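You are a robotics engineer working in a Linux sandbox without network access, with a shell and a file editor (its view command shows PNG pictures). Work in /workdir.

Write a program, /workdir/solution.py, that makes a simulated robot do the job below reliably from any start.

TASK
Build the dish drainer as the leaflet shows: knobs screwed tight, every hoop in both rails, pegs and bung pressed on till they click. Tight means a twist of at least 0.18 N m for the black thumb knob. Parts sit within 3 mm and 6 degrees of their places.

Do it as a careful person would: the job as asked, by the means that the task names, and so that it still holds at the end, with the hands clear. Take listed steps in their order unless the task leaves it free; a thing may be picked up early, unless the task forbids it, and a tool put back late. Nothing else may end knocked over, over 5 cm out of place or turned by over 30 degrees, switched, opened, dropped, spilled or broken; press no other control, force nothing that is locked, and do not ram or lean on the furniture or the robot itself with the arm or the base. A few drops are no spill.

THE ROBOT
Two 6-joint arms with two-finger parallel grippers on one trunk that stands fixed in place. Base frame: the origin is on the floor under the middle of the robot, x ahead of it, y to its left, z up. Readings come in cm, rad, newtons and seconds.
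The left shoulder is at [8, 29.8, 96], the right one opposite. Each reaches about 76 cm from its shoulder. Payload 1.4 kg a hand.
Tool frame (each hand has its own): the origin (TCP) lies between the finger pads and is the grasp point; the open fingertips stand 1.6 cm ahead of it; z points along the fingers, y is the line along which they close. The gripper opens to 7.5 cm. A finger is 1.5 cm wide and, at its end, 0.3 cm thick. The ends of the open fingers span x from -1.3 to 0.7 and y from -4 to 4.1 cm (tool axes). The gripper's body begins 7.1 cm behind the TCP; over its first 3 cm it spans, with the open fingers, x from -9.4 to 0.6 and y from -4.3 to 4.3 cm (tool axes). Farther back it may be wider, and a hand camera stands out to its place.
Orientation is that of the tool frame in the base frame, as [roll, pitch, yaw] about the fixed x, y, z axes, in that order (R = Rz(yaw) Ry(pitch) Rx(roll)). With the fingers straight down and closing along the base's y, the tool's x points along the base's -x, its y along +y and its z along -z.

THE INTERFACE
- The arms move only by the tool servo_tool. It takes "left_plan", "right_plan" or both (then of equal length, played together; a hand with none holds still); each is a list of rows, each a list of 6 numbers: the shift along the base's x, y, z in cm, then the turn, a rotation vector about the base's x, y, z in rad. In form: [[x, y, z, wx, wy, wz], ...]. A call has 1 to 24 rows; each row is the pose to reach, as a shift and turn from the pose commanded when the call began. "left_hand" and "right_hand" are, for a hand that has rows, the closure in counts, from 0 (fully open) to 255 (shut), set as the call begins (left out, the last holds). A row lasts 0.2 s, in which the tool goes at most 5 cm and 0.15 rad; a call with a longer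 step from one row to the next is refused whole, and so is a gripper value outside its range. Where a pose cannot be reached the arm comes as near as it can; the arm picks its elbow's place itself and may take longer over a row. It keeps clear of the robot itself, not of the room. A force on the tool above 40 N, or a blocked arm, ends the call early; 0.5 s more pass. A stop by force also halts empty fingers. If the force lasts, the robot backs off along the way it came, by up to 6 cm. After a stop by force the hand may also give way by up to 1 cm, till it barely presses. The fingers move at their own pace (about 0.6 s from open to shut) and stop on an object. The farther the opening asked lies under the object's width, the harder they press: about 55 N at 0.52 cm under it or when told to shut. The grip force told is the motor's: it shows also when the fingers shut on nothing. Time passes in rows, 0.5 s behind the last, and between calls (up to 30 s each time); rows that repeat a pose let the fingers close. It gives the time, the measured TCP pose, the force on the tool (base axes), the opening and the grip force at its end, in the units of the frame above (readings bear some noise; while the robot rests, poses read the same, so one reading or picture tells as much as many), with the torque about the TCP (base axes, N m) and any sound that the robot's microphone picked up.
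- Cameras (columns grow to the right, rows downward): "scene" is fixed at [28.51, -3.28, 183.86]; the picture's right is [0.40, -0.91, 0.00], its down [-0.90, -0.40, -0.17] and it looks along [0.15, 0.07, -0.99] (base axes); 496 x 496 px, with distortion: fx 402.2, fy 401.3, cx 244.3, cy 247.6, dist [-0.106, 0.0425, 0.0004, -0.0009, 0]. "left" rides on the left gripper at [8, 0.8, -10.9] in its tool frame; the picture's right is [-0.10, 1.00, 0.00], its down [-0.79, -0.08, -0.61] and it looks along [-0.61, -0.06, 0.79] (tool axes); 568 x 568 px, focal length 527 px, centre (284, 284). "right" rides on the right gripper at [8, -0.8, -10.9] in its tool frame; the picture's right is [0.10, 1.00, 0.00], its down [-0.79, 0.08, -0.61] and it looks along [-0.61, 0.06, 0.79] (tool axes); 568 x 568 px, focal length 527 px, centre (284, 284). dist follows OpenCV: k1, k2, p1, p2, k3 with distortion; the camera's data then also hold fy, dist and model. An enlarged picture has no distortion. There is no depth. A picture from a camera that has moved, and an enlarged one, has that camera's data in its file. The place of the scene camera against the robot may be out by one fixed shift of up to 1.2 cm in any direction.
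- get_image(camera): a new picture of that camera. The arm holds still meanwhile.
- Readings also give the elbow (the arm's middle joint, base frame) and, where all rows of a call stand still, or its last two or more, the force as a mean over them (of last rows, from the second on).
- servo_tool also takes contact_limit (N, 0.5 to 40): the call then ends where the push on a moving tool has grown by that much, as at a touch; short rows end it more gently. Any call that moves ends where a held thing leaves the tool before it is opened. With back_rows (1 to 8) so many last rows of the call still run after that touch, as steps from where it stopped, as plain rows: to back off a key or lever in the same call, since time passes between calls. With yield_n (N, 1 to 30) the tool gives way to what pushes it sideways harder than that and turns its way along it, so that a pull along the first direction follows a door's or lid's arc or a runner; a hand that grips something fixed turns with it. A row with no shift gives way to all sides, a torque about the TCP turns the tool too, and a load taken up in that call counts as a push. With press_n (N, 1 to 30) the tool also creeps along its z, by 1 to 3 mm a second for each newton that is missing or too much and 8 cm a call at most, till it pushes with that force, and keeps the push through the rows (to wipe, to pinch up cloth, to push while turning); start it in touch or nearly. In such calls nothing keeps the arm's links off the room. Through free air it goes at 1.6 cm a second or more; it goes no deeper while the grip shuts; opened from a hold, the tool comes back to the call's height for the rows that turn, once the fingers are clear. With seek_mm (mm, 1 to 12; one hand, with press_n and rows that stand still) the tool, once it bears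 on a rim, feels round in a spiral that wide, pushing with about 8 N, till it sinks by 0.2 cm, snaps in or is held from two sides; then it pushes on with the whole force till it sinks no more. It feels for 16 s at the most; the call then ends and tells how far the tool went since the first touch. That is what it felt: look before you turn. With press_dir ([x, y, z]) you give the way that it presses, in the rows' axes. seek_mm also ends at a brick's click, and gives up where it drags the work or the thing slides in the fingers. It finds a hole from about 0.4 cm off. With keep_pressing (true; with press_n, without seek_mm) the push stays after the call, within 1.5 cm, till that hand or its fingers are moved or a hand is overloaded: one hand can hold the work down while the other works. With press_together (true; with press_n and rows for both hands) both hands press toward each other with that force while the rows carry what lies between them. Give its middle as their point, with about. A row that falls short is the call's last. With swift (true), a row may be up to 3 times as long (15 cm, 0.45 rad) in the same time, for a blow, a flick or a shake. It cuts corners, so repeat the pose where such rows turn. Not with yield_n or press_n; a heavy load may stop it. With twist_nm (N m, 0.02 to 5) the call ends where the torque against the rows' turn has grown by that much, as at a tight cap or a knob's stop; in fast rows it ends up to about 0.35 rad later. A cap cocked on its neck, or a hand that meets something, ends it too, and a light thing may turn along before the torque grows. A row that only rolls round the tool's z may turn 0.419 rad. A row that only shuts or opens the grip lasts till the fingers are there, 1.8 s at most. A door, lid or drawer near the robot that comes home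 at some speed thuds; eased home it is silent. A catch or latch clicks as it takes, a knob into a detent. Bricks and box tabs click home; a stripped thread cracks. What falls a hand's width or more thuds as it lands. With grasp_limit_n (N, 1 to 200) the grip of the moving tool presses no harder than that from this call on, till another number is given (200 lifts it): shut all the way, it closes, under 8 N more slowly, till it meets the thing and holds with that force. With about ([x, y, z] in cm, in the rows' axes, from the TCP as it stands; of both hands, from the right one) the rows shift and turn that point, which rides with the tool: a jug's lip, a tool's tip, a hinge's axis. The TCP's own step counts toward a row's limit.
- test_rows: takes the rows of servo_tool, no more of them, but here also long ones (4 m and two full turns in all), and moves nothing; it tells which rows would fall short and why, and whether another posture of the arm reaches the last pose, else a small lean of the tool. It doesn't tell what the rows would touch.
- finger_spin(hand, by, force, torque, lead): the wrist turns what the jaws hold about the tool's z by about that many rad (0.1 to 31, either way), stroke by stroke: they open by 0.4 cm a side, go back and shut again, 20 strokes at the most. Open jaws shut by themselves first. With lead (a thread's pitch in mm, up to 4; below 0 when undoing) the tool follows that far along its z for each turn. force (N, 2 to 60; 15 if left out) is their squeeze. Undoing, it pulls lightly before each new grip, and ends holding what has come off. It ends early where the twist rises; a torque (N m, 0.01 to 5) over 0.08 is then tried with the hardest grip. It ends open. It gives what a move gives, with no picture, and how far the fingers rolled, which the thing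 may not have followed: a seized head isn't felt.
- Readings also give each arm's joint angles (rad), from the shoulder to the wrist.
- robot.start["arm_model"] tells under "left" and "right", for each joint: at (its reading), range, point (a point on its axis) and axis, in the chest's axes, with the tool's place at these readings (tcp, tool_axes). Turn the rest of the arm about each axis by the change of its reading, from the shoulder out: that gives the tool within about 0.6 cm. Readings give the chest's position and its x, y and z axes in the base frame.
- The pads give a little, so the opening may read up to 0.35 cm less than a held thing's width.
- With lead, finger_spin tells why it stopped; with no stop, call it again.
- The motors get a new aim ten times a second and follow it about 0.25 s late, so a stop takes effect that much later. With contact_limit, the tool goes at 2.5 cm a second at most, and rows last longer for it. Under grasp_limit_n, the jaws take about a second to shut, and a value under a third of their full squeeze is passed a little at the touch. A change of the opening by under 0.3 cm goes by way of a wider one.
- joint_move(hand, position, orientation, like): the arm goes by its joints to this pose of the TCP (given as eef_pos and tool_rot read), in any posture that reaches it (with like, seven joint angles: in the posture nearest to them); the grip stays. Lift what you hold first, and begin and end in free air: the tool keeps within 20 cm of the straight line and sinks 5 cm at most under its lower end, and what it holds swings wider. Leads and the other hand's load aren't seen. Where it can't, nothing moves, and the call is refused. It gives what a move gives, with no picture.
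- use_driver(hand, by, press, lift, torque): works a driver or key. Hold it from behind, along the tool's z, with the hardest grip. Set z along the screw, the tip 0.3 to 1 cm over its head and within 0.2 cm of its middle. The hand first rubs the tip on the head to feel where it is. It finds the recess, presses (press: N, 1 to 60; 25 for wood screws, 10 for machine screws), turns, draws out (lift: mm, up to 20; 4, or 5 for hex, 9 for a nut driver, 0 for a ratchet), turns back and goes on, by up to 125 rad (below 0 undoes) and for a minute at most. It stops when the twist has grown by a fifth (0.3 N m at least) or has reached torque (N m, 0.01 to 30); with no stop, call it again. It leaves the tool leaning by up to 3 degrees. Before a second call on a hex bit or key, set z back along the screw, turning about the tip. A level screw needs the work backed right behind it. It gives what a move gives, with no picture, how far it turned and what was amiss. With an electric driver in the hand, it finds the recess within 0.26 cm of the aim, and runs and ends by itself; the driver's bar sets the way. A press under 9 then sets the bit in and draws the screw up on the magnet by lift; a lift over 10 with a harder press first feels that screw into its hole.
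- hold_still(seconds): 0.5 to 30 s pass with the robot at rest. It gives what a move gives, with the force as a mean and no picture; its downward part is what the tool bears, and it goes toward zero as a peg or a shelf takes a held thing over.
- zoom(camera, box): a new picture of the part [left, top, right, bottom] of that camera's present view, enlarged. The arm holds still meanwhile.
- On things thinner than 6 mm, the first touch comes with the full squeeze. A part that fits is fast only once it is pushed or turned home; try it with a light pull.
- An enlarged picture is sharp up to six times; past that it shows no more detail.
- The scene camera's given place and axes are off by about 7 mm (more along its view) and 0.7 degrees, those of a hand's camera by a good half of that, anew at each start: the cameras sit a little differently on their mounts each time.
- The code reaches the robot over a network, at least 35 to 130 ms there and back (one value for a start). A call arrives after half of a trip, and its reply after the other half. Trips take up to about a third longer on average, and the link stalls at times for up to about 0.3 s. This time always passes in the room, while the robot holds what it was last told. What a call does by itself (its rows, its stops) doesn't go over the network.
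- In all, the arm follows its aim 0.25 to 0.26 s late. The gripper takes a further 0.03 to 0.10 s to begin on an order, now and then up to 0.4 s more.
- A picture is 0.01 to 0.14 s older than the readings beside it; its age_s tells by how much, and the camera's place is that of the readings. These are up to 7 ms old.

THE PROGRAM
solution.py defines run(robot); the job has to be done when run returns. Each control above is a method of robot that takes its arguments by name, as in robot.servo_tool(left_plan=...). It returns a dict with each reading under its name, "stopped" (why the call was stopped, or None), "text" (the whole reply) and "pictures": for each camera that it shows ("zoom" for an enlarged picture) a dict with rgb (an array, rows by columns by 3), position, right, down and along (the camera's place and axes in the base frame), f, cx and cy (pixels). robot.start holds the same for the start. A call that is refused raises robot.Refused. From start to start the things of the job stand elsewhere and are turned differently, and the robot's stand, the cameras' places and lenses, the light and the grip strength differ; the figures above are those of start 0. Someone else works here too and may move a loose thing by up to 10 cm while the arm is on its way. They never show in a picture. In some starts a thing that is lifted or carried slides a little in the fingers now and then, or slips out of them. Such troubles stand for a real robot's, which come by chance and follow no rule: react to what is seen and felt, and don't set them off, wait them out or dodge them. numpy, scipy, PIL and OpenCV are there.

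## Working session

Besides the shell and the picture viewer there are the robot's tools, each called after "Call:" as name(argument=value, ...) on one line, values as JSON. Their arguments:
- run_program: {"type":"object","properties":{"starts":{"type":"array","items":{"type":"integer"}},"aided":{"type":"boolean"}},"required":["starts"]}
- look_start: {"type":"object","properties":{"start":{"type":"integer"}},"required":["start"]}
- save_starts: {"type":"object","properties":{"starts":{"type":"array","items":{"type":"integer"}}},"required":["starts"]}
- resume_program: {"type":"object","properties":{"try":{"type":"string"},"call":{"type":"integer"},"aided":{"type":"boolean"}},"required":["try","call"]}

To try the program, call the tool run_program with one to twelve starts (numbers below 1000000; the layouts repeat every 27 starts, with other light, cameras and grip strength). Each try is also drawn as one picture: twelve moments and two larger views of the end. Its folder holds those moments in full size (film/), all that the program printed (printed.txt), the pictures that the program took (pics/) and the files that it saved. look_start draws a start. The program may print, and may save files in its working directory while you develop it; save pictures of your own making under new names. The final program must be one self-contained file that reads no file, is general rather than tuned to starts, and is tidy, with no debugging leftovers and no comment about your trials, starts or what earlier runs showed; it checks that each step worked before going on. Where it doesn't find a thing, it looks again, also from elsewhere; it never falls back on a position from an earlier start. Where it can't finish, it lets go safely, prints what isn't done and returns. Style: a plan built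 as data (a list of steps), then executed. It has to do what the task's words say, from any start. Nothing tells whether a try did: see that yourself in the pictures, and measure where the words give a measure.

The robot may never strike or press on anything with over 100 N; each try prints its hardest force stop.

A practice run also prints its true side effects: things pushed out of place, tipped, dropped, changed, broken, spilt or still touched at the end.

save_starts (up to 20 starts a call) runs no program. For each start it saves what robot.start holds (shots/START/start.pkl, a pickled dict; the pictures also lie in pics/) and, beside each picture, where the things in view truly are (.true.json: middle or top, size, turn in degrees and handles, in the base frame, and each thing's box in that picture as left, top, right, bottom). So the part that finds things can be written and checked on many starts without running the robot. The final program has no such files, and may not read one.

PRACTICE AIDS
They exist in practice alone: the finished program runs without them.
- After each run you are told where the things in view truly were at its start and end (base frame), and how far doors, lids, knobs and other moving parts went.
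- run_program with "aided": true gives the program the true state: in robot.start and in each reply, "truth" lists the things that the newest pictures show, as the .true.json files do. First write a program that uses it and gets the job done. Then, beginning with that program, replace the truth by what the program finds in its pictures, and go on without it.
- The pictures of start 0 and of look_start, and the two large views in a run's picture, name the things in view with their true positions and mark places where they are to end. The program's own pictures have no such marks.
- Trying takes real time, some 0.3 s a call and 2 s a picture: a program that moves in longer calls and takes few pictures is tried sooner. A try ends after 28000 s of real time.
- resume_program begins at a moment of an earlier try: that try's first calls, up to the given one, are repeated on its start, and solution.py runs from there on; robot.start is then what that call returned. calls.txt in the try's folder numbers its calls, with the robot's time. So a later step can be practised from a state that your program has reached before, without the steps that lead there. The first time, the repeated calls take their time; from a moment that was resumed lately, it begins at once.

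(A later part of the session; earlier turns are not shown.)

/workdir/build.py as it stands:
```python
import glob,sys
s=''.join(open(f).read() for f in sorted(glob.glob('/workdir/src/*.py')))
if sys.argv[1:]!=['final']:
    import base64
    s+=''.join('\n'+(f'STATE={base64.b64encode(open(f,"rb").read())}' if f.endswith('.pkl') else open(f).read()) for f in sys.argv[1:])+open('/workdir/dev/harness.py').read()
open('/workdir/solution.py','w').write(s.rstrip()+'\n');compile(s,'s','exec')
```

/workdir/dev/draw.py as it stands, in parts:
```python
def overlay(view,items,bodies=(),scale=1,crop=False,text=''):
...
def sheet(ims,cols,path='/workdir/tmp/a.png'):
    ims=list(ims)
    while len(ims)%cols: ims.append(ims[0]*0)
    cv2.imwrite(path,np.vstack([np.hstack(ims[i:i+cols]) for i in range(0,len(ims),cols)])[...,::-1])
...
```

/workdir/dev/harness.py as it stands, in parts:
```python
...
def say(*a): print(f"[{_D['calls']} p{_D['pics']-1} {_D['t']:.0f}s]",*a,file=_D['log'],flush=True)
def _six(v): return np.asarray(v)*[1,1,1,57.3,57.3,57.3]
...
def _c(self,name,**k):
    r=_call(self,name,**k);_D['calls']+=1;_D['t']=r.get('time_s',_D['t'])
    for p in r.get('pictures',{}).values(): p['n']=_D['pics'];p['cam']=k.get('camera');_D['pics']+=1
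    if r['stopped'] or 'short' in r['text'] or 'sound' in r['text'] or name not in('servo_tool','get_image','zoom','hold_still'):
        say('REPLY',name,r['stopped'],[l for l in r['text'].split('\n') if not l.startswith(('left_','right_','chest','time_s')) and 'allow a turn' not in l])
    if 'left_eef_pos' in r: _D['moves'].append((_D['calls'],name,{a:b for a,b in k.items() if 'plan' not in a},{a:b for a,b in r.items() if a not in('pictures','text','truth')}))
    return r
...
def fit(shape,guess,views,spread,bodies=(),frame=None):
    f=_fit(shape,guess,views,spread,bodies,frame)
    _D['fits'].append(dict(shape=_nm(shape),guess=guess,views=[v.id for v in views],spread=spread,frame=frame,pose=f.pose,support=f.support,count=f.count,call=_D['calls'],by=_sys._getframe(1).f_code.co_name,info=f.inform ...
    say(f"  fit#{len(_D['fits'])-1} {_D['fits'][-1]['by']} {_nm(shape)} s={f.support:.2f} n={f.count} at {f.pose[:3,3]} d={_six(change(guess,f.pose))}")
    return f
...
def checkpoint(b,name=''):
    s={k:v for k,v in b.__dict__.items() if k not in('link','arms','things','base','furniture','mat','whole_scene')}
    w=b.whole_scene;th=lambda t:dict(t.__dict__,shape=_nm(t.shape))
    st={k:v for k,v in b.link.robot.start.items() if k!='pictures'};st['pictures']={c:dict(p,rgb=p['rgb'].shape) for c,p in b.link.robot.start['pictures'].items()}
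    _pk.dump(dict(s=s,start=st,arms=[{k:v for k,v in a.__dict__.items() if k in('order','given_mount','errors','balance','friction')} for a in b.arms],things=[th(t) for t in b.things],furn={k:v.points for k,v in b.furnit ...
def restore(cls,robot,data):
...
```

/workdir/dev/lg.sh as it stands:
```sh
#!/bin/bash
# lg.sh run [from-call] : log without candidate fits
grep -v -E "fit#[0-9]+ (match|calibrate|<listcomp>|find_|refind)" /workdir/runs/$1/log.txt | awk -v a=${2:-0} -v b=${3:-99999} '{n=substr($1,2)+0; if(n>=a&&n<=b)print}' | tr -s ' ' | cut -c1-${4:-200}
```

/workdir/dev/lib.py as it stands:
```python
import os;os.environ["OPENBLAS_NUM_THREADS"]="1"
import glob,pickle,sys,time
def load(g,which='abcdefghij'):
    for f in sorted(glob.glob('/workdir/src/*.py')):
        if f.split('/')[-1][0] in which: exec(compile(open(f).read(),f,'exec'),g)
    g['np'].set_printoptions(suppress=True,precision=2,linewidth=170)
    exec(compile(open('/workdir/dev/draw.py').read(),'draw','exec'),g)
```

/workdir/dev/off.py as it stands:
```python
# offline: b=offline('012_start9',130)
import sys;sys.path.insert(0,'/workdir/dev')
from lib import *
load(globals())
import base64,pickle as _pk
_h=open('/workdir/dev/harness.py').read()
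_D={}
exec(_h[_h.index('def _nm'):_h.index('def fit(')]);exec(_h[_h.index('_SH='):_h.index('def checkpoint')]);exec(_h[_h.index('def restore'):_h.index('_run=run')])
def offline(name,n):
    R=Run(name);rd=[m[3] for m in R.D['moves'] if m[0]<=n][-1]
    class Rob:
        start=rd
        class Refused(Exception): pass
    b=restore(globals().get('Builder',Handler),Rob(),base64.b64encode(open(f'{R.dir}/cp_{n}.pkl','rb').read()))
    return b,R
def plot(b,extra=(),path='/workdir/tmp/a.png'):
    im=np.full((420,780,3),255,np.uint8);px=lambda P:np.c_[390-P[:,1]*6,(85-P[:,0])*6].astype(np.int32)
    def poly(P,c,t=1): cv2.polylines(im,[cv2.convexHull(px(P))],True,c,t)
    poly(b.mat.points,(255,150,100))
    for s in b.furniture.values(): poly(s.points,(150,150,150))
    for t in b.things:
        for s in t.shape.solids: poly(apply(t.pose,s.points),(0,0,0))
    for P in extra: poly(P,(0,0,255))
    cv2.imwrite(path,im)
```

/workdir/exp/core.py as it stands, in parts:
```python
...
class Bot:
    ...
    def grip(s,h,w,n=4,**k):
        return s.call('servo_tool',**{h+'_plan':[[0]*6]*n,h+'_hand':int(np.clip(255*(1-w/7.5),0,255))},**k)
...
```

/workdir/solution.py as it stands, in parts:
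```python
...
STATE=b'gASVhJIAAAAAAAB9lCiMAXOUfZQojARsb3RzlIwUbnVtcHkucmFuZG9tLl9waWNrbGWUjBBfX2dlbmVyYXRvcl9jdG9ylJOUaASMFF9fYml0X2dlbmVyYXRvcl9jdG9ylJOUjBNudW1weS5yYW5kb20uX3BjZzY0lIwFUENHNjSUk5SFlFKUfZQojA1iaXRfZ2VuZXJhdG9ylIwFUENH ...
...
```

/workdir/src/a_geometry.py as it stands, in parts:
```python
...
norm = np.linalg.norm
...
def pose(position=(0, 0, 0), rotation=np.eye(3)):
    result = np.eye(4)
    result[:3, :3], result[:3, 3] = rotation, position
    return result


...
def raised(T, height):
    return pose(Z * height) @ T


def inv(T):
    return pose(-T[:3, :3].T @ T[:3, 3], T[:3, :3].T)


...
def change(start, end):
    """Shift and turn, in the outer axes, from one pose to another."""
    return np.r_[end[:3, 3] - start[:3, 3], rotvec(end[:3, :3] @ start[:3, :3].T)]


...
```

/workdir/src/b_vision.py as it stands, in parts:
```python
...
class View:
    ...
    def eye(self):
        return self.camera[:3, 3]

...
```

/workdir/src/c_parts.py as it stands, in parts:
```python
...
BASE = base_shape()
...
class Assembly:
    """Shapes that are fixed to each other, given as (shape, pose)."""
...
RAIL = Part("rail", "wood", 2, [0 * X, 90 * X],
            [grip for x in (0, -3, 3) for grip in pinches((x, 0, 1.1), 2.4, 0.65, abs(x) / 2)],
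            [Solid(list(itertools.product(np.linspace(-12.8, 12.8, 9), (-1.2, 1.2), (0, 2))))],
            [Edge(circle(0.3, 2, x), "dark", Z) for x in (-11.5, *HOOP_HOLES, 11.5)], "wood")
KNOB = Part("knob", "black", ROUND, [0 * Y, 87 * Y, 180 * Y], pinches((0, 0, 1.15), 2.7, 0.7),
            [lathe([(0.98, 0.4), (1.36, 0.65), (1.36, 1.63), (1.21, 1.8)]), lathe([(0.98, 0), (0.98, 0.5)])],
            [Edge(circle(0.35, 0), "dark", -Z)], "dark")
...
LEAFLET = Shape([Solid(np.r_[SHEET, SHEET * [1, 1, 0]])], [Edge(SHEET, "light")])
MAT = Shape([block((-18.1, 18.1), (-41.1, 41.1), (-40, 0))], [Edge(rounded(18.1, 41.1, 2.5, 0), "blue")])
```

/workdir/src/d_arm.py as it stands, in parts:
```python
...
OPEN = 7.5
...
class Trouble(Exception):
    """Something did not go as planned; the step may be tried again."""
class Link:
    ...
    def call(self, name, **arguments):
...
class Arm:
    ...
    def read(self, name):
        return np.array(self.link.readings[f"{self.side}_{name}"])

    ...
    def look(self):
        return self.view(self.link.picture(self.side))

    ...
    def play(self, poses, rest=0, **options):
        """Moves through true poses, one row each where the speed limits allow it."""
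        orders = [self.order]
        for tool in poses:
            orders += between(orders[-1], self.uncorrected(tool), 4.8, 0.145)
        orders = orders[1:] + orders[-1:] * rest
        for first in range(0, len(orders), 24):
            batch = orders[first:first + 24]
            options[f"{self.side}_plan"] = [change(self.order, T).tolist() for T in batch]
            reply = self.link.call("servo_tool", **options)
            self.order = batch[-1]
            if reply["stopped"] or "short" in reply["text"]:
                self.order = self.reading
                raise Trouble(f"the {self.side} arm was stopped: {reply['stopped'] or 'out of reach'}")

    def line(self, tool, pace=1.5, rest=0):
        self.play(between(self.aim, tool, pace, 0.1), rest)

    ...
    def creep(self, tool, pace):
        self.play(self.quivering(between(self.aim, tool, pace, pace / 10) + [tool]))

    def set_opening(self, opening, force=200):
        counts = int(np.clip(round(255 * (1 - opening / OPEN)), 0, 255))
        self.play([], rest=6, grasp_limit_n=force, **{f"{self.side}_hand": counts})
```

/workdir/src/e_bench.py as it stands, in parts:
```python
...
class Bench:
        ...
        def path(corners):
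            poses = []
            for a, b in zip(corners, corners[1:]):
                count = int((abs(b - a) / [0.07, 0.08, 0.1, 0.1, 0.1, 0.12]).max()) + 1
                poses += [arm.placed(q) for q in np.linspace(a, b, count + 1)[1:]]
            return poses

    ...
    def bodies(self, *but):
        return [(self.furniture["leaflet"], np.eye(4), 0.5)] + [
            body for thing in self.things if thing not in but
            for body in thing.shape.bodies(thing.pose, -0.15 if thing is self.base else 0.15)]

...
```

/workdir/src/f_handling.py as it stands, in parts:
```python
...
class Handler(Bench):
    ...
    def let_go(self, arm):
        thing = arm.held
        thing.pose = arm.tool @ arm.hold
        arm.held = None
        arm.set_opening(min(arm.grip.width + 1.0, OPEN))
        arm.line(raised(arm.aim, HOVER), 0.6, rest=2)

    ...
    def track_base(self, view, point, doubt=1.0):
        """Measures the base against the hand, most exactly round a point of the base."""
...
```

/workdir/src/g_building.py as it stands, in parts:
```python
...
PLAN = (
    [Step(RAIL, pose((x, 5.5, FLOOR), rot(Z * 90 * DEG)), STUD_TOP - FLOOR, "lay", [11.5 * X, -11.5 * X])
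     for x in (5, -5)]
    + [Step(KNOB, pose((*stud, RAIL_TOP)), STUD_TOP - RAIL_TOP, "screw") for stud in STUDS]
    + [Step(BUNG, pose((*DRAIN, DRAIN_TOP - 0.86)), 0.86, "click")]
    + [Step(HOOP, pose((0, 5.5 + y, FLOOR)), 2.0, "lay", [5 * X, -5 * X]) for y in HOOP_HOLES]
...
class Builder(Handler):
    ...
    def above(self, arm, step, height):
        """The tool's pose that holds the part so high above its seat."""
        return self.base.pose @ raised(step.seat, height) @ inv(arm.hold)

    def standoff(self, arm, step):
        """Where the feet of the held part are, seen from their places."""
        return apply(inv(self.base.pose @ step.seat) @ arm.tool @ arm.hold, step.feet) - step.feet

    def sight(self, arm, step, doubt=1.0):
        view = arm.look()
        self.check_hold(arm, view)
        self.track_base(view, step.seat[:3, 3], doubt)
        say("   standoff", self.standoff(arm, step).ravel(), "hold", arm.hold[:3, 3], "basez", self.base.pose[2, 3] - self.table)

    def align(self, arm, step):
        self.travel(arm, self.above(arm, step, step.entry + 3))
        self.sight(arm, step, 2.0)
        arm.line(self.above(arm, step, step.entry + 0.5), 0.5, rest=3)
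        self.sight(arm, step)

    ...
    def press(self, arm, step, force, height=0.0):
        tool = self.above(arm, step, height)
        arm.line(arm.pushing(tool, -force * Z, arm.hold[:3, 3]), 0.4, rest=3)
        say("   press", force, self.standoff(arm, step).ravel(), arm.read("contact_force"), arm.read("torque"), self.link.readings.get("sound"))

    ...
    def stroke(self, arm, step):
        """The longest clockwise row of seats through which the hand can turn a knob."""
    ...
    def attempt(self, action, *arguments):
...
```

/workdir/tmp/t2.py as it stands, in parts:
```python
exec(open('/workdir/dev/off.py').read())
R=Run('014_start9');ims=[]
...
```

```bash
cd /workdir; dev/lg.sh 017_start9 0 999 330 | grep -v check_hold
```

```text
[326 p-1 0s] EXAMINE knob@[ 25.94 -41.01 74.05] T0
[329 p0 898s] PICK knob@[ 26.04 -40.95 73.68] T0 move(right c=4.0 g=0.00 z0=[-0. -0. -1.] to [43.49 -3.92 76.9 ] x1=[-0.09 -1. 0. ])
[337 p2 912s] 24
[337 p2 912s] ALIGN right 
[341 p3 924s] fit#14 track_base Assembly s=0.67 n=413 at [38.63 3.01 74.25] d=[-0.39 0.52 -0.04 -0.09 0.3 0.54]
[341 p3 924s] standoff [-0.51 0.45 4.26] hold [ 0. -0. 2.] basez 0.6619183875626362
[343 p4 927s] fit#17 track_base Assembly s=0.65 n=327 at [38.62 3.1 74.23] d=[-0.02 0.09 -0. -0.02 0.3 -0.05]
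[343 p4 927s] standoff [-0.04 0.24 1.73] hold [ 0. -0. 1.99] basez 0.6478076567360063
[345 p4 933s] down [-0.07 0.05 0.67] [-1.8 -1.1 2. ] [-0.06 0.07 -0.03] lag -0.2 2.56 54.2
[346 p5 933s] fit#20 track_base Assembly s=0.65 n=309 at [38.61 3.06 74.21] d=[-0.03 -0.04 -0. -0.05 0.35 -0.09]
[346 p5 933s] standoff [-0.06 -0.01 0.7 ] hold [-0. -0.01 1.99] basez 0.6260103463984876
[346 p5 933s] [{'name': 'black thumb knob', 'centre': [43.6, -4.1, 78.8], 'size': [2.7, 2.7, 1.8], 'yaw': 21.0, 'tilt': 0, 'foot_top_z': [77.9, 79.7]}, {'name': 'black thumb knob', 'centre': [44.6, -48.1, 74.9], 'size': [2.7, 2.7, 1.8], 'yaw': -126.0, 'tilt': 0, 'foot_top_z': [74.0, 75.8]}, {'name': 'black thumb knob', 'centre':
[347 p5 939s] turned [-0.01 -0.07 0.63] [6.8 3.4 6.2] [-0.02 -0.19 0.08] lag 1.4 2.56 53.9
[348 p6 939s] fit#23 track_base Assembly s=0.61 n=247 at [38.55 2.98 74.17] d=[-0.07 -0.08 -0.02 -0.11 -0.04 0.31]
[348 p6 939s] standoff [ 0. -0.01 0.63] hold [-0.01 -0.01 1.99] basez 0.5877938994922971
[352 p7 947s] fit#24 track_base Assembly s=0.59 n=272 at [38.8 2.98 74.35] d=[ 0.26 -0.01 0.16 -0.01 0.28 -0.44]
[352 p7 947s] fit#25 run knob s=0.59 n=64 at [43.3 -3.41 77.52] d=[-0.01 -0. -0.02 0.04 -0.34 0. ]
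[353 p7 950s] shut [0.28 0.01 0.21] [6.3 6.2 0.9] [-0.04 0.08 0.01] lag -0.1 2.65 16.1
[355 p7 957s] turned [ 0.02 -0.09 -0. ] [4.1 1.1 1.5] [-0.03 0.1 0.09] lag 0.6 2.62 16.2
[358 p8 964s] fit#26 track_base Assembly s=0.61 n=263 at [38.72 3.03 74.38] d=[-0.1 0.05 0.06 0.07 0.29 0.04]
[358 p8 964s] fit#27 run knob s=0.60 n=66 at [43.23 -3.35 77.51] d=[-0. 0. -0.06 -0.01 -0.03 0. ]
[359 p8 967s] shut [ 0.01 0.04 -0.17] [-6.7 -7. 0.4] [ 0.14 -0.24 0.04] lag -0.1 2.62 16.3
[360 p8 973s] turned [-0.12 -0.13 -0.34] [1.6 0.1 4.2] [ 0.16 -0.04 0.09] lag 1.4 2.62 16.2
[363 p9 980s] fit#28 track_base Assembly s=0.54 n=238 at [38.77 2.95 74.36] d=[ 0.03 -0.08 0. -0. 0.26 -0.18]
[363 p9 980s] fit#29 run knob s=0.56 n=66 at [43.24 -3.43 77.43] d=[-0.01 -0. -0.12 -0.04 -0.28 0. ]
[364 p9 983s] shut [ 0.1 0.01 -0.12] [-0.4 -1.4 0.5] [ 0.01 -0.1 -0.03] lag -0.1 2.6 15.9
[365 p9 988s] turned [-0.14 -0.05 -0.31] [6.3 2.8 4.1] [ 0.08 -0.02 0.1 ] lag 1.0 2.6 16.1
[366 p10 988s] fit#32 track_base Assembly s=0.63 n=229 at [38.55 2.98 74.22] d=[-0.23 0.03 -0.12 -0.23 -0.1 0.43]
[366 p10 988s] standoff [0.31 0. 0.13] hold [-0.25 -0. 1.63] basez 0.6390660832964841
[370 p11 997s] fit#33 track_base Assembly s=0.43 n=197 at [38.54 3.01 74.48] d=[-0.01 0.02 0.22 0.08 0.16 0.16]
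[370 p11 997s] fit#34 run knob s=0.60 n=59 at [43.01 -3.23 77.44] d=[ 0. 0. -0.2 -0.1 -0.08 0. ]
[371 p11 1000s] shut [-0.92 0.05 -0.17] [-2.7 -7.1 -0.4] [ 0.03 -0.29 -0.11] lag -0.9 2.61 15.9
[372 p11 1006s] turned [-1.96 -0.5 -0.31] [-4.3 4.4 0.6] [-0.18 0.1 0.51] lag 3.5 2.44 16.2
[373 p11 1007s] LET_GO right
```

```bash
cd /workdir; cat > dev/show.py <<'E'
# show.py run cols size pic[:fit,fit] ...
exec(open('/workdir/dev/off.py').read())
R=Run(sys.argv[1]);ims=[];n=int(sys.argv[3])
SH=dict(_SH,Assembly=Assembly([(BASE,np.eye(4))]+[(RAIL,s.seat) for s in PLAN[:2]]),MAT=MAT,LEAFLET=LEAFLET)
for a in sys.argv[4:]:
    p,*fs=a.replace(':',',').split(',');crop=p.endswith('c');p=p.rstrip('c')
    v=R.pic(int(p));it=[(SH[R.fits[int(k)]['shape']],R.fits[int(k)]['pose'],c) for k,c in zip(fs,[(255,0,0),(0,255,0),(255,0,255)])]
    ims.append(cv2.resize(overlay(v,it,text=a,scale=3 if crop else 1,crop=crop and n),(n,n),interpolation=cv2.INTER_AREA))
sheet(ims,int(sys.argv[2]))
E
python dev/show.py 017_start9 3 500 5:20,19 6:23,22 7:24,25 10:32,31 11:33,34 12; dev/lg.sh 017_start9 366 366
```

```text
[366 p10 988s] fit#30 check_hold knob s=0.10 n=36 at [43.12 -3.39 76.65] d=[ 0.01 -0.01 0.01 0. 0.01 -0. ]
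[366 p10 988s] fit#31 check_hold knob s=0.68 n=36 at [43.3 -3.52 76.99] d=[ 0.19 -0.13 0.35 -0.28 -0.41 0. ]
[366 p10 988s] fit#32 track_base Assembly s=0.63 n=229 at [38.55 2.98 74.22] d=[-0.23 0.03 -0.12 -0.23 -0.1 0.43]
[366 p10 988s] standoff [0.31 0. 0.13] hold [-0.25 -0. 1.63] basez 0.6390660832964841
```

View /workdir/tmp/a.png

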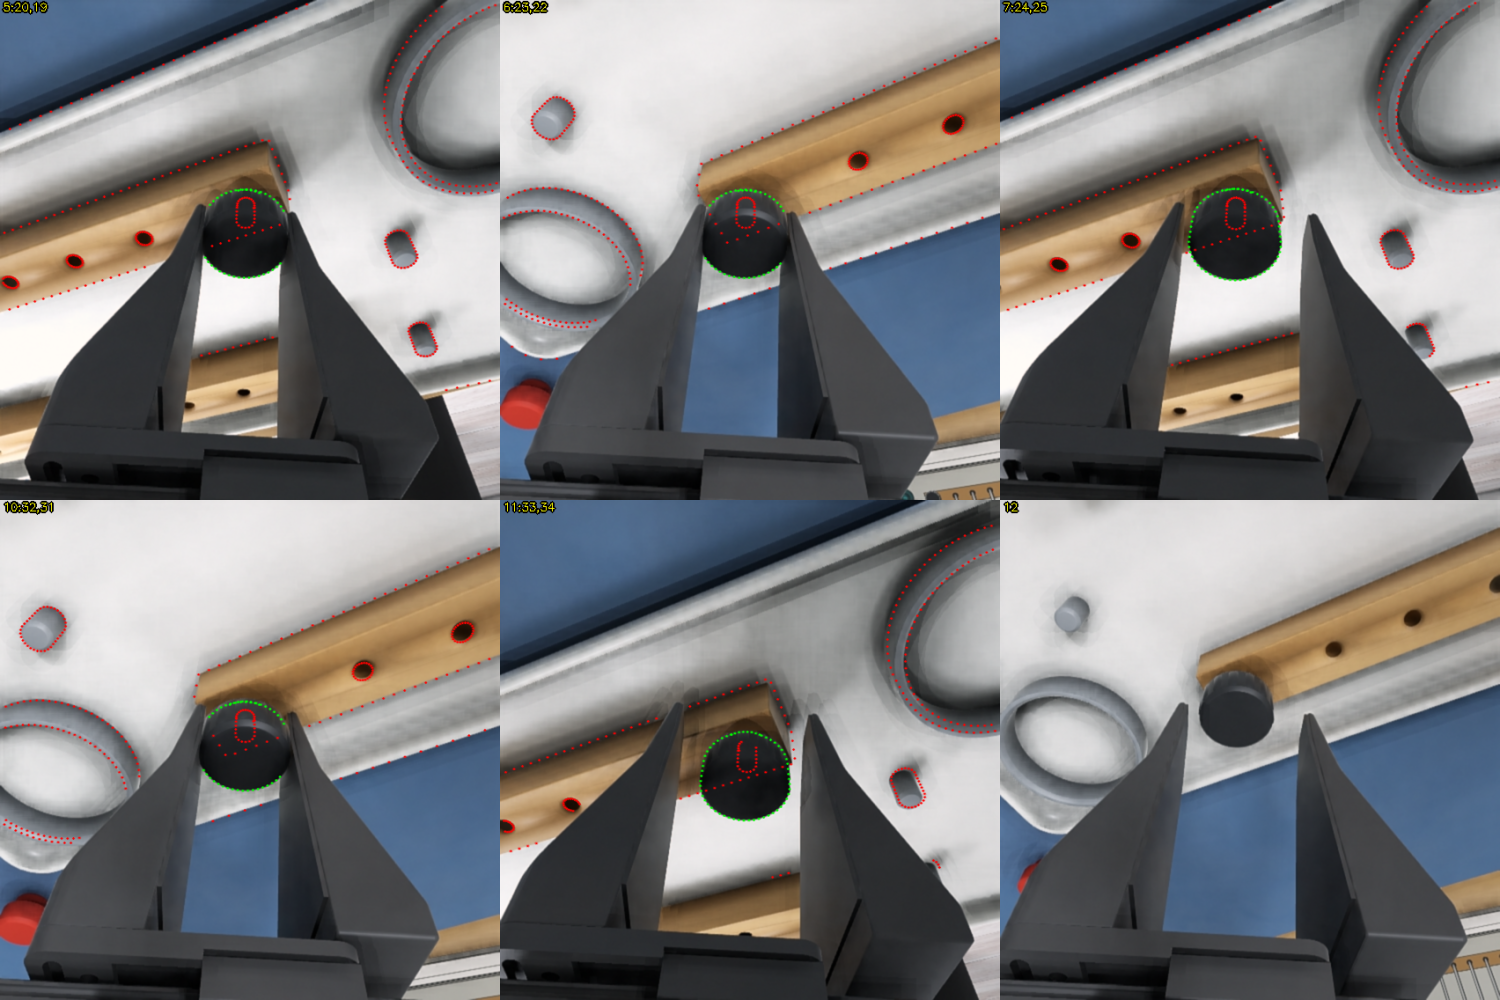

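```bash
cd /workdir; cat > tmp/e.py <<'E'
import sys;sys.path.insert(0,'dev');from ed import ed
ed('d','''        orders = [self.order]
''','''        orders, haste = [self.order], 3 if options.get("swift") else 1
''','4.8, 0.145)','4.8 * haste, 0.145 * haste)',
('    def set_opening',None),'''    def fingers(self, opening, force=200):
        """The options of a move that set the fingers going."""
        counts = int(np.clip(round(255 * (1 - opening / OPEN)), 0, 255))
        return {f"{self.side}_hand": counts, "grasp_limit_n": force}

    def set_opening(self, opening, force=200):
        self.play([], rest=4, **self.fingers(opening, force))


''')
ed('dev/harness.py',("    if r['stopped'] or 'short'","    if 'left_eef_pos' in r: _D"),'''    L=[l for l in r['text'].split('\\n') if l and not l.startswith(('left_','right_','chest','time_s')) and 'allow a turn' not in l]
    if r['stopped'] or L and name not in('get_image','zoom'): say('REPLY',name,r['stopped'],L,[x for x in r if not x.startswith(('left_','right_','chest'))][3:])
''')
E
python tmp/e.py
cat > exp/x7.py <<'E'
def cp(b,n=''): b.link.call('hold_still',seconds=.5);checkpoint(b,n)
def run(robot):
    b=restore(Builder,robot,STATE)
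    arm,step=b.attempt(b.fetch,PLAN[4]);thing=arm.held
    row=b.stroke(arm,step);say(len(row));step=row[0]
    b.align(arm,step)
    def st(n,s):
        t=min((t for t in b.link.readings.get('truth',[]) if 'knob' in t['name']),key=lambda t:abs(t['centre'][1]+4),default=None)
        say(n,b.standoff(arm,s).ravel(),arm.read('contact_force'),arm.read('torque'),'lag',_six(change(arm.order,arm.reading))[5].round(1),arm.opening,arm.read('grasp_force'),t and (t['centre'],t['yaw']))
    arm.creep(b.above(arm,step,step.entry-.8),.25);st('down',step)
    arm.play([b.above(arm,s,.3) for s in row[1:]],rest=1);st('turned',row[-1])
    n=0
    for k in range(18):
        arm.play([arm.aim]+[b.above(arm,s,.35) for s in row[::3][::-1]],swift=True,**arm.fingers(5));st('back',step)
        if k%4==0 or n: v=arm.look();b.track_base(v,step.seat[:3,3]);f=fit(KNOB,b.base.pose@raised(step.seat,.3),[v],(.03,.03,.5,1,1,.1));say('h',(inv(b.base.pose@step.seat)@f.pose)[:3,3])
        arm.set_opening(0,[15,20,30,45][n]);st('shut',step)
        arm.play([b.above(arm,s,.35) for s in row[::3]],swift=True);st('turned',row[-1])
        if arm.read('torque')[2]>.2:
            n+=1
            if n==1: 
                arm.set_opening(5);thing.mounted=True;thing.pose=b.base.pose@step.seat;cp(b)
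        if n==4: break
    b.let_go(arm);arm.look()
E
python build.py exp/x7.py runs/014_start9/cp_326.pkl
```

```text
(no output)
```

Call:
resume_program(try="014_start9", call=326, aided=true)

```text
start 9: the program ran to its end; ended at 1098 s after 85 calls; force stops 0; side effects: none; picture: runs/018_start9/film.png
truly, at the start (base frame, cm): drainer base middle [51.9, 4.3, 76.5], turned -90.0 degrees; beech rail middle [31.4, 9.3, 75.7], turned -90.0 degrees; beech rail middle [37.4, 9.3, 75.7], turned -90.0 degrees; wire hoop middle [34.8, 35.3, 80.2], turned -90.0 degrees; wire hoop middle [39.4, 35.3, 80.2], turned -90.0 degrees; wire hoop middle [44.0, 35.3, 80.2], turned -90.0 degrees; wire hoop middle [48.6, 35.3, 80.2], turned -90.0 degrees; wire hoop middle [53.2, 35.3, 80.2], turned -90.0 degrees; wire hoop middle [57.8, 35.3, 80.2], turned -90.0 degrees; cutlery cup middle [42.2, -28.4, 78.7], turned -179.0 degrees; cutlery divider middle [56.3, -33.9, 79.6], turned -48.0 degrees; black thumb knob middle [27.1, -41.4, 74.9], turned 160.0 degrees; black thumb knob middle [44.6, -48.1, 74.9], turned -126.0 degrees; black thumb knob middle [28.8, -17.3, 75.6], turned -133.0 degrees; black thumb knob middle [38.9, -20.8, 75.6], turned 5.0 degrees; glass peg middle [33.9, -11.0, 79.4], turned 144.0 degrees
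truly, at the end (base frame, cm): drainer base middle [39.8, 2.3, 76.5], turned -93.0 degrees; beech rail middle [35.1, 8.1, 76.3], turned -93.0 degrees; beech rail middle [45.0, 7.6, 76.3], turned -93.0 degrees; wire hoop middle [34.8, 35.3, 80.2], turned -90.0 degrees; wire hoop middle [39.4, 35.3, 80.2], turned -90.0 degrees; wire hoop middle [44.0, 35.3, 80.2], turned -90.0 degrees; wire hoop middle [48.6, 35.3, 80.2], turned -90.0 degrees; wire hoop middle [53.2, 35.3, 80.2], turned -90.0 degrees; wire hoop middle [57.8, 35.3, 80.2], turned -90.0 degrees; cutlery cup middle [42.2, -28.4, 78.7], turned -179.0 degrees; cutlery divider middle [56.3, -33.9, 79.6], turned -48.0 degrees; black thumb knob middle [44.4, -3.9, 78.2], turned -19.0 degrees; black thumb knob middle [44.6, -48.1, 74.9], turned -126.0 degrees; black thumb knob middle [38.9, -20.8, 75.6], turned 5.0 degrees; glass peg middle [63.3, -28.6, 79.4], turned -106.0 degrees; glass peg middle [45.9, -36.4, 79.4], turned -6.0 degrees
calls 411 pics 14 sim 1097.4 real 318 cpu 7
```

```bash
cd /workdir; dev/lg.sh 018_start9 343 999 330 | grep -v -E "check_hold|run knob"
```

```text
[343 p4 927s] fit#17 track_base Assembly s=0.65 n=318 at [38.61 3.11 74.27] d=[-0.05 0.06 0.06 -0.04 0.35 -0.05]
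[343 p4 927s] standoff [-0.23 0.03 1.64] hold [ 0.09 -0.01 2.02] basez 0.6877991892872188
[345 p4 934s] down [-0.07 0.05 0.61] [-1.7 -1.5 3.7] [-0.17 0.26 -0.02] lag -0.2 2.61 54.2 ([43.6, -4.1, 78.8], 22.0)
[347 p4 941s] turned [ 0.01 -0.07 0.52] [4.1 1.4 4.8] [ 0.02 -0.39 0.14] lag 1.3 2.61 54.5 ([43.6, -4.1, 78.8], 159.0)
[348 p4 944s] back [0.07 0.46 0.09] [ 6.3 4.8 -2.2] [-0.07 -0.02 -0.07] lag -1.6 4.99 0.1 ([43.6, -4.1, 78.8], -167.0)
[349 p5 944s] fit#18 track_base Assembly s=0.56 n=242 at [38.68 3.14 74.35] d=[ 0.06 0.03 0.11 0.05 0.23 -0.22]
[349 p5 944s] h [0.01 0.01 0.58]
[350 p5 948s] shut [0.07 0.09 0.09] [-4.5 -5.6 -0.1] [ 0.01 -0.12 0.01] lag -0.2 2.6 11.3 ([43.6, -4.1, 78.8], -167.0)
[351 p5 950s] turned [0.19 0.02 0.08] [5.7 3. 0.4] [-0.01 -0.11 -0.01] lag 4.3 2.6 11.0 ([43.7, -4.1, 78.7], -19.0)
[352 p5 953s] back [0.03 0.77 0.12] [ 6. 4. -1.9] [-0.06 0.01 0. ] lag -4.6 5.03 0.0 ([43.7, -4.1, 78.7], 6.0)
[353 p5 956s] shut [-0.02 -0.04 0.11] [ 0.8 0.9 -1.5] [ 0.03 -0.06 -0.01] lag -0.0 2.57 10.7 ([43.7, -4.1, 78.7], 6.0)
[354 p5 959s] turned [ 0.01 0.31 -0. ] [6.3 4. 0.6] [ 0.02 -0.22 0.03] lag 2.5 2.57 11.5 ([44.1, -3.9, 78.7], 153.0)
[355 p5 962s] back [-0.05 0.54 0.16] [ 6.1 5.9 -1.5] [-0.06 -0.01 0. ] lag -2.5 4.99 0.1 ([44.0, -3.9, 78.7], -158.0)
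[356 p5 965s] shut [-0.04 -0.31 0.25] [5.8 4.3 0.1] [-0.07 -0.01 0. ] lag 0.1 2.64 14.4 ([44.0, -3.9, 78.7], -158.0)
[357 p5 968s] turned [0.17 0.28 0.18] [6.7 4.1 0.5] [-0.03 -0.08 0.04] lag 4.0 2.68 14.6 ([44.0, -3.9, 78.6], -9.0)
[358 p5 971s] back [-0.02 0.69 0.13] [ 4.6 3.9 -2. ] [-0.11 0. -0.03] lag -4.9 5.06 0.1 ([44.0, -3.9, 78.6], 35.0)
[359 p5 974s] shut [ 0.12 -0.27 0.12] [-2. -2.6 -0.9] [ 0.06 -0.07 0. ] lag 0.2 2.63 13.4 ([44.0, -4.0, 78.6], 35.0)
[360 p5 976s] turned [0.3 0.26 0.11] [6.9 2.9 0.4] [ 0.05 -0.16 0.06] lag 4.3 2.62 13.6 ([44.0, -4.0, 78.6], -177.0)
[361 p5 979s] back [-0.05 0.7 0.19] [ 5.4 4.3 -3.1] [-0.08 0.02 -0.01] lag -4.7 5.04 0.0 ([44.0, -4.0, 78.6], -131.0)
[362 p6 979s] fit#20 track_base Assembly s=0.58 n=256 at [39.02 3.25 74.36] d=[0.33 0.11 0.03 0.13 0.24 0.13]
[362 p6 979s] h [ 0. -0. 0.41]
[363 p6 983s] shut [0.31 0.14 0.19] [ 6.6 5.5 -0.2] [-0.12 0.13 -0.01] lag 0.1 2.62 15.3 ([43.9, -4.0, 78.6], -131.0)
[364 p6 985s] turned [ 0.28 -0.17 0.17] [6. 1.6 0.1] [ 0.14 -0.18 0.03] lag 4.8 2.62 14.5 ([43.9, -4.0, 78.5], 17.0)
[365 p6 989s] back [-0.03 0.4 0.1 ] [ 5.6 6.3 -2. ] [-0.09 0.02 -0.01] lag -0.9 4.99 0.2 ([43.9, -4.0, 78.5], 34.0)
[366 p6 992s] shut [-0.09 0.13 0.11] [7.2 4.2 0.2] [-0.05 0.04 0.01] lag -0.2 2.64 14.3 ([43.9, -4.0, 78.5], 34.0)
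[367 p6 995s] turned [-0.05 0.31 0.12] [ 5.8 3.1 -0.4] [-0.01 -0.18 0.06] lag 1.3 2.61 14.4 ([44.4, -3.7, 78.5], -180.0)
[368 p6 998s] back [-0.13 0.64 0.28] [ 5.4 4. -1.2] [-0.1 -0.02 -0.04] lag -4.5 5.02 0.0 ([44.4, -3.7, 78.5], -142.0)
[369 p6 1001s] shut [-0.09 -0.32 0.21] [4.2 3.2 0.6] [-0.01 -0.01 0. ] lag 0.2 2.62 14.9 ([44.4, -3.7, 78.5], -142.0)
[370 p6 1003s] turned [0.04 0.25 0.14] [ 6. 3.3 -0.7] [ 0.02 -0.22 0.03] lag 4.3 2.61 15.5 ([44.4, -3.8, 78.4], 6.0)
[371 p6 1006s] back [-0.13 0.6 0.09] [ 6. 4.8 -2. ] [-0.07 -0.05 0. ] lag -4.8 4.98 0.0 ([44.4, -3.8, 78.4], 51.0)
[372 p6 1009s] shut [-0.07 -0.31 0.16] [-0.9 0.4 0.9] [ 0.02 -0.11 0.02] lag -0.1 2.65 10.0 ([44.4, -3.8, 78.4], 51.0)
[373 p6 1012s] turned [0.07 0.24 0.14] [6.3 3.4 0.3] [ 0.02 -0.11 0.02] lag 4.3 2.66 10.2 ([44.4, -3.8, 78.4], -162.0)
[374 p6 1015s] back [-0.12 0.74 0.27] [ 5.5 3.7 -1.6] [-0.06 -0.02 0.01] lag -5.0 5.04 0.0 ([44.4, -3.8, 78.4], -120.0)
[375 p7 1015s] fit#22 track_base Assembly s=0.56 n=272 at [39.4 3.4 74.37] d=[ 0.37 0.16 0.05 0.11 0.15 -0.01]
[375 p7 1015s] h [ 0.01 -0.01 0.22]
[376 p7 1018s] shut [0.17 0.06 0.29] [ 0.7 0.4 -0.6] [ 0. -0.08 0. ] lag 0.1 2.64 13.2 ([44.3, -3.8, 78.4], -120.0)
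[377 p7 1020s] turned [ 0.11 -0.13 0.21] [5. 2.6 1. ] [ 0.05 -0.04 0.03] lag 4.6 2.65 13.8 ([44.3, -3.8, 78.3], 29.0)
[378 p7 1024s] back [0.08 0.82 0.17] [ 6.3 4.2 -3.2] [-0.09 0.03 0. ] lag -4.6 5.04 0.0 ([44.3, -3.8, 78.3], 56.0)
[379 p7 1026s] shut [0.05 0.04 0.21] [-5.9 -5.2 0.3] [ 0.04 -0.22 0.05] lag -0.1 2.66 13.5 ([44.3, -3.8, 78.3], 56.0)
[380 p7 1029s] turned [-0. -0.07 0.16] [ 5.9 3.4 -0.7] [ 0.05 -0.11 0.08] lag 4.6 2.66 13.6 ([44.4, -3.7, 78.3], -156.0)
[381 p7 1032s] back [0.03 0.77 0.14] [ 5.8 4.7 -1.4] [-0.08 -0.02 0.01] lag -4.6 5.06 0.1 ([44.4, -3.7, 78.3], -127.0)
[382 p7 1035s] shut [ 0. -0.08 0.2 ] [7.1 6.1 0. ] [-0.01 0.06 -0.01] lag -0.0 2.64 13.5 ([44.4, -3.7, 78.3], -127.0)
[383 p7 1038s] turned [ 0.04 -0.06 0.15] [ 6.4 4.1 -0.3] [ 0.03 -0.05 0.15] lag 5.0 2.65 14.6 ([44.4, -3.7, 78.2], 22.0)
[384 p7 1041s] back [-0.01 0.86 0.23] [ 5.5 5. -1.1] [-0.07 -0.03 -0.02] lag -4.6 5.03 0.2 ([44.4, -3.7, 78.2], 19.0)
[385 p7 1044s] shut [-0.01 -0.08 0.19] [7.2 6.3 0.7] [-0.1 0.14 -0.02] lag -0.0 2.62 14.0 ([44.4, -3.8, 78.2], 19.0)
[386 p7 1046s] turned [-0.83 -0.3 0.34] [5.6 5.3 0.1] [-0.07 0.03 0.27] lag 5.7 2.62 14.9 ([44.4, -3.8, 78.2], 4.0)
[388 p7 1049s] CHECKPOINT 388 
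[389 p7 1052s] back [0.05 0.63 0.12] [ 7. 5.6 -2.1] [-0.06 0. -0.05] lag -2.5 5.01 0.1 ([44.4, -3.8, 78.2], 4.0)
[390 p8 1052s] fit#24 track_base Assembly s=0.58 n=244 at [39.3 3.36 74.4 ] d=[-0.11 -0.04 0.05 0.18 0.3 0.9 ]
[390 p8 1052s] h [ 0. -0.01 0.06]
[391 p8 1055s] shut [ 0.09 -0.04 0.13] [8.1 5.9 0.6] [-0.14 0.17 -0.01] lag -0.1 2.59 16.0 ([44.4, -3.8, 78.2], 4.0)
[392 p8 1058s] turned [-0.87 -0.39 0.41] [ 6.4 4.6 -0.5] [-0.01 0.08 0.23] lag 6.0 2.61 18.1 ([44.4, -3.8, 78.2], -1.0)
[393 p8 1061s] back [0.02 0.88 0.18] [ 5.9 5.3 -2. ] [-0.07 -0.01 -0.01] lag -4.9 5.0 0.2 ([44.4, -3.8, 78.2], -1.0)
[394 p9 1061s] fit#26 track_base Assembly s=0.51 n=225 at [39.42 3.27 74.36] d=[ 0.11 -0.08 0. -0.06 0.21 -0.69]
[394 p9 1061s] h [ 0.01 -0.01 0.03]
[395 p9 1064s] shut [ 0.16 -0.05 0.21] [-0.8 -1.6 0.1] [ 0.19 -0.14 0.01] lag 0.0 2.59 31.6 ([44.4, -3.8, 78.2], -1.0)
[396 p9 1067s] turned [-1.87 -0.36 0.83] [2.9 8.2 3.1] [-0.12 0.2 0.1 ] lag 1.3 0.24 2.2 ([44.4, -3.9, 78.2], -7.0)
[397 p9 1070s] back [-0.08 0.73 0.19] [ 5.8 4.9 -2.1] [-0.07 0. -0.03] lag -5.0 4.96 0.1 ([44.4, -3.9, 78.2], -7.0)
[398 p10 1070s] fit#28 track_base Assembly s=0.53 n=220 at [39.38 3.26 74.4 ] d=[-0.05 -0.01 0.05 0.11 0.19 -0. ]
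[398 p10 1070s] h [ 0.01 -0.01 0.05]
[399 p10 1073s] shut [-0.08 -0.01 0.2 ] [6.9 5.8 0.1] [ 0. 0.04 -0.12] lag -0.2 2.59 26.0 ([44.4, -3.9, 78.2], -7.0)
[400 p10 1076s] turned [-1.86 -0.36 0.78] [0.8 6. 2.8] [-0.03 0.14 0.09] lag 1.3 0.2 1.1 ([44.4, -4.0, 78.2], -8.0)
[401 p10 1079s] back [-0.08 0.85 0.14] [ 5.7 4.9 -1.5] [-0.07 -0.01 -0.01] lag -4.6 4.96 0.0 ([44.4, -4.0, 78.2], -8.0)
[402 p11 1079s] fit#30 track_base Assembly s=0.48 n=225 at [39.48 3.04 74.47] d=[ 0.09 -0.22 0.1 0.04 0.13 -0.08]
[402 p11 1079s] h [ 0.01 -0.01 0. ]
[403 p11 1082s] shut [ 0.1 -0.02 0.11] [ 0.1 -0.7 1.1] [ 0.12 -0.1 0. ] lag -0.1 2.62 31.3 ([44.4, -4.0, 78.2], -8.0)
[404 p11 1085s] turned [-1.95 -0.34 0.73] [-2.2 4.2 4.3] [-0.13 0.76 0.29] lag 1.3 0.0 1.0 ([44.4, -3.9, 78.2], -9.0)
[405 p11 1088s] back [-0.02 0.9 0.01] [ 5. 3. -2.2] [-0.04 -0.01 -0.01] lag -4.7 5.03 0.1 ([44.4, -3.9, 78.2], -9.0)
[406 p12 1088s] fit#32 track_base Assembly s=0.33 n=216 at [39.59 2.95 74.63] d=[ 0.11 -0.08 0.16 0.04 0.19 0.08]
[406 p12 1088s] fit#33 track_base Assembly s=0.46 n=218 at [39.7 2.8 74.78] d=[ 0.21 -0.23 0.32 -0.03 0.17 0.67]
[406 p12 1088s] h [ 0. 0.04 -0.07]
[407 p12 1091s] shut [ 0.03 0.07 -0.24] [-5.3 -5. -0.4] [-0.04 -0.15 -0.05] lag -0.2 2.6 42.4 ([44.4, -4.0, 78.2], -9.0)
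[408 p12 1093s] turned [-1.3 -0.58 -0.13] [5. 7.4 0.5] [-0.05 -0.01 0.37] lag 7.5 2.54 38.1 ([44.4, -3.9, 78.2], -19.0)
[408 p12 1093s] LET_GO right
```

```bash
cd /workdir
cat > tmp/e.py <<'E'
import sys;sys.path.insert(0,'dev');from ed import ed
ed('d','''                self.order = self.reading
                raise''','''                self.order = self.reading
                if "twist_nm" in options and reply["stopped"]:
                    return True
                raise''',
'''or 'out of reach'}")
''','''or 'out of reach'}")
        return False
''',
('    def fingers',None),'''    def set_opening(self, opening):
        counts = int(np.clip(round(255 * (1 - opening / OPEN)), 0, 255))
        self.play([], rest=2, **{f"{self.side}_hand": counts})


''')
ed('f','0.08 + 0.04 * doubt, 0.2, 0.2, 0.3 * doubt','0.08 + 0.04 * doubt, 0.4, 0.4, 0.3 * doubt')
ed('g','    def mount(self','''    def height(self, thing, step, view):
        """How far above its seat a part sits on its guides."""
        seat = self.base.pose @ step.seat
        fits = [fit(step.part, raised(seat, h), [view], (0.03, 0.03, 0.3, 0.7, 0.7, 0.2), self.bodies(thing))
                for h in (0, min(step.entry, 1.2) / 2)]
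        found = max(fits, key=lambda found: found.support)
        if found.support < 0.35:
            raise Trouble(f"the {step.part.name} is not in its place")
        return (inv(seat) @ found.pose)[2, 3]

    def tighten(self, arm, row):
        """Turns on by little until the knob is tight; tells whether the stroke sufficed."""
        tools = [self.above(arm, step, KNOB_CLEARANCE) for step in row]
        now = np.argmin([norm(change(arm.tool, tool)[3:]) for tool in tools])
        for tool in tools[now + 1:]:
            arm.play([tool], rest=2)
            say("   twist", arm.read("torque"), _six(change(arm.order, arm.reading)), arm.opening)
            if arm.read("torque")[2] > TIGHT:
                return True
        return False

    def screw(self, arm, step):
        row = self.stroke(arm, step)
        arm.play([self.above(arm, each, 0.2) for each in row[1:]])
        arm.hold = inv(arm.grip.tool)
        for _ in range(int(400 / len(row))):
            arm.set_opening(5.0)
            arm.play([self.above(arm, each, KNOB_CLEARANCE) for each in row[::2][::-1]], rest=3, swift=True)
            view = arm.look()
            self.track_base(view, step.seat[:3, 3])
            height = self.height(arm.held, step, view)
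            say("   back", height, self.standoff(arm, step))
            if norm(self.standoff(arm, step) - Z * KNOB_CLEARANCE) > 0.25:
                arm.line(self.above(arm, step, KNOB_CLEARANCE), rest=2)
            arm.set_opening(0)
            say("   shut", self.standoff(arm, step), arm.opening)
            if abs(arm.opening - arm.grip.width) > 0.35:
                raise Trouble("the fingers missed the knob")
            tools = [self.above(arm, each, KNOB_CLEARANCE) for each in row]
            if height > 0.2:
                arm.play(tools[2::2], swift=True)
            elif arm.play(tools[1:25], twist_nm=0.15) and self.tighten(arm, row):
                return
            say("   turned", self.standoff(arm, row[-1]), arm.opening, arm.read("torque"))
        raise Trouble("the knob does not get tight")

    def click(self, arm, step):
        for force in (4, 8, 12, 17, 22, 27):
            self.press(arm, step, force)
            if "click" in self.link.readings["text"]:
                break
        self.sight(arm, step)
        self.press(arm, step, 0)

    def mount(self''',
'''        thing = arm.held
''','''        thing = arm.held
        if step.fasten == "screw":
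            step = self.stroke(arm, step)[0]
''',
'        fit(step.part, thing.pose, [view], (0.03, 0.03, 0.4, 0.5, 0.5, 0.2), self.bodies(thing))\n','        say("   HEIGHT", self.height(thing, step, view))\n',
'< step.entry - 0.4','< step.entry - 0.3',
'PLAN = (','''KNOB_CLEARANCE = 0.4
TIGHT = 0.38
PLAN = (''')
E
python tmp/e.py
cat > exp/x8.py <<'E'
def cp(b,n=''): b.link.call('hold_still',seconds=.5);checkpoint(b,n)
def run(robot):
    b=restore(Builder,robot,STATE)
    for k in(6,7,8,13,14,15):
        b.attempt(b.mount,PLAN[k]);cp(b)
E
python build.py exp/x8.py runs/014_start9/cp_326.pkl
```

```text
(no output)
```

Call:
resume_program(try="014_start9", call=326, aided=true)

```text
start 9: the program ran to its end; ended at 954 s after 25 calls; force stops 1, the hardest at 42 N; side effects: drainer bung is still touched; picture: runs/019_start9/film.png
truly, at the start (base frame, cm): drainer base middle [51.9, 4.3, 76.5], turned -90.0 degrees; beech rail middle [31.4, 9.3, 75.7], turned -90.0 degrees; beech rail middle [37.4, 9.3, 75.7], turned -90.0 degrees; wire hoop middle [34.8, 35.3, 80.2], turned -90.0 degrees; wire hoop middle [39.4, 35.3, 80.2], turned -90.0 degrees; wire hoop middle [44.0, 35.3, 80.2], turned -90.0 degrees; wire hoop middle [48.6, 35.3, 80.2], turned -90.0 degrees; wire hoop middle [53.2, 35.3, 80.2], turned -90.0 degrees; wire hoop middle [57.8, 35.3, 80.2], turned -90.0 degrees; cutlery cup middle [42.2, -28.4, 78.7], turned -179.0 degrees; cutlery divider middle [56.3, -33.9, 79.6], turned -48.0 degrees; black thumb knob middle [27.1, -41.4, 74.9], turned 160.0 degrees; black thumb knob middle [44.6, -48.1, 74.9], turned -126.0 degrees; black thumb knob middle [28.8, -17.3, 75.6], turned -133.0 degrees; black thumb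 knob middle [38.9, -20.8, 75.6], turned 5.0 degrees; glass peg middle [33.9, -11.0, 79.4], turned 144.0 degrees
truly, at the end (base frame, cm): drainer base middle [39.1, 2.2, 76.5], turned -94.0 degrees; beech rail middle [34.4, 8.1, 76.3], turned -94.0 degrees; beech rail middle [44.4, 7.4, 76.3], turned -94.0 degrees; wire hoop middle [34.8, 35.3, 80.2], turned -90.0 degrees; wire hoop middle [39.4, 35.3, 80.2], turned -90.0 degrees; wire hoop middle [44.0, 35.3, 80.2], turned -90.0 degrees; wire hoop middle [48.6, 35.3, 80.2], turned -90.0 degrees; wire hoop middle [53.2, 35.3, 80.2], turned -90.0 degrees; wire hoop middle [57.8, 35.3, 80.2], turned -90.0 degrees; cutlery cup middle [42.2, -28.4, 78.7], turned -179.0 degrees; cutlery divider middle [56.3, -33.9, 79.6], turned -48.0 degrees; black thumb knob middle [44.6, -48.1, 74.9], turned -126.0 degrees; black thumb knob middle [38.9, -20.8, 75.6], turned 5.0 degrees; glass peg middle [63.3, -28.6, 79.4], turned -106.0 degrees; glass peg middle [45.9, -36.4, 79.4], turned -6.0 degrees; drain bung middle [37.3, -14.5, 76.4], turned 158.0 degrees
Traceback (most recent call last):
  File "solution.py", line 1839, in run
    try: _run(robot)
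         ~~~~^^^^^^^
  File "solution.py", line 1763, in run
    b.attempt(b.mount,PLAN[k]);cp(b)
    ~~~~~~~~~^^^^^^^^^^^^^^^^^
  File "solution.py", line 1751, in attempt
    return action(*arguments)
  File "solution.py", line 1807, in g
    try: r=f(self,*a,**k)
           ~^^^^^^^^^^^^^
  File "solution.py", line 1728, in mount
    getattr(self, step.fasten)(arm, step)
    ~~~~~~~~~~~~~~~~~~~~~~~~~~^^^^^^^^^^^
  File "solution.py", line 1711, in click
    self.press(arm, step, force)
    ~~~~~~~~~~^^^^^^^^^^^^^^^^^^
  File "solution.py", line 1807, in g
    try: r=f(self,*a,**k)
           ~^^^^^^^^^^^^^
  File "solution.py", line 1642, in press
    arm.line(arm.pushing(tool, -force * Z, arm.hold[:3, 3]), 0.4, rest=3)
    ~~~~~~~~^^^^^^^^^^^^^^^^^^^^^^^^^^^^^^^^^^^^^^^^^^^^^^^^^^^^^^^^^^^^^
  File "solution.py", line 835, in line
    self.play(between(self.aim, tool, pace, 0.1), rest)
    ~~~~~~~~~^^^^^^^^^^^^^^^^^^^^^^^^^^^^^^^^^^^^^^^^^^
  File "solution.py", line 831, in play
    raise Trouble(f"the {self.side} arm was stopped: {reply['stopped'] or 'out of reach'}")
<run_path>.Trouble: the right arm was stopped: stopped in row 4 (right hand): the force on the tool passed its limit at 42 N (the readings are from after the stop); the commanded pose is now the measured one
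calls 351 pics 5 sim 954.2 real 95 cpu 8
```

```bash
cd /workdir; dev/lg.sh 019_start9 0 999 230 | grep -v -E "PRESS|ENTER|ALIGN"
```

```text
[326 p-1 0s] MOUNT 
[326 p-1 0s] EXAMINE bung@[ 49.76 -21.7 74.19] T2
[329 p0 897s] PICK bung@[ 49.36 -21.03 74.21] T0 move(right c=4.5 g=0.25 z0=[ 0.12 0.03 -0.99] to [ 36.98 -14.19 74.84] x1=[-0.9 -0.42 -0.13])
[339 p3 919s] fit#12 check_hold bung s=0.66 n=38 at [ 36.78 -14.39 78.56] d=[ 0.05 0.02 0.02 0.01 -0.03 -0. ]
[339 p3 919s] fit#13 check_hold bung s=0.85 n=38 at [ 36.91 -14.33 78.42] d=[ 0.17 0.09 -0.11 0.34 -0.7 -0. ]
[339 p3 919s] fit#14 track_base Assembly s=0.74 n=305 at [38.79 2.9 74.3 ] d=[-0.23 0.41 0.01 -0.02 -0.04 0.27]
[339 p3 919s] standoff [-0.16 -0.52 3.56] hold [-0.06 0. 2.91] basez 0.7139656966272128
[341 p4 922s] fit#15 check_hold bung s=0.80 n=38 at [ 36.57 -13.79 76.31] d=[-0.01 -0. -0. 0. -0. 0. ]
[341 p4 922s] fit#16 check_hold bung s=0.82 n=38 at [ 36.56 -13.8 76.33] d=[-0.02 -0.01 0.02 0.05 -0.1 -0. ]
[341 p4 922s] fit#17 track_base Assembly s=0.76 n=263 at [38.64 2.96 74.19] d=[-0.15 0.06 -0.11 0.06 0.02 0.23]
[341 p4 922s] standoff [-0.18 0.03 1.57] hold [-0.05 0. 2.91] basez 0.6096052878411058
[343 p4 931s] enter [-0.14 0.14 0.6 ] 0.86 [ 3.8 -0.1 17.2]
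[344 p4 936s] REPLY servo_tool None ['heard: snap'] ["right joints allow a turn about the tool's z of", 'heard', 'truth', 'pictures']
[347 p4 948s] enter [ 0.18 -0. 0.07] 0.86 [-2.1 -1.6 -1.7]
[347 p4 948s] -> True
[348 p4 949s] press 4 [ 0.08 0.05 -0.15] [ 1.2 0.1 15.1] [-0.12 0.21 -0.02] None
[349 p4 951s] press 8 [-0.22 -0.02 -0.37] [ 1.5 1.5 24.8] [-0.19 0.24 -0.03] None
[350 p4 953s] press 12 [-0.5 0.04 -0.78] [-1.3 -1.9 32.4] [-0.08 0.16 0. ] None
[351 p4 954s] REPLY servo_tool stopped in row 4 (right hand): the force on the tool passed its limit at 42 N (the readings are from after the stop); the commanded pose is now the measured one ['stops so far: 1, the hardest at 42 N
[351 p4 954s] TROUBLE in press the right arm was stopped: stopped in row 4 (right hand): the force on the tool passed its limit at 42 N (the readings are from after the stop); the commanded pose is now the measured one
```

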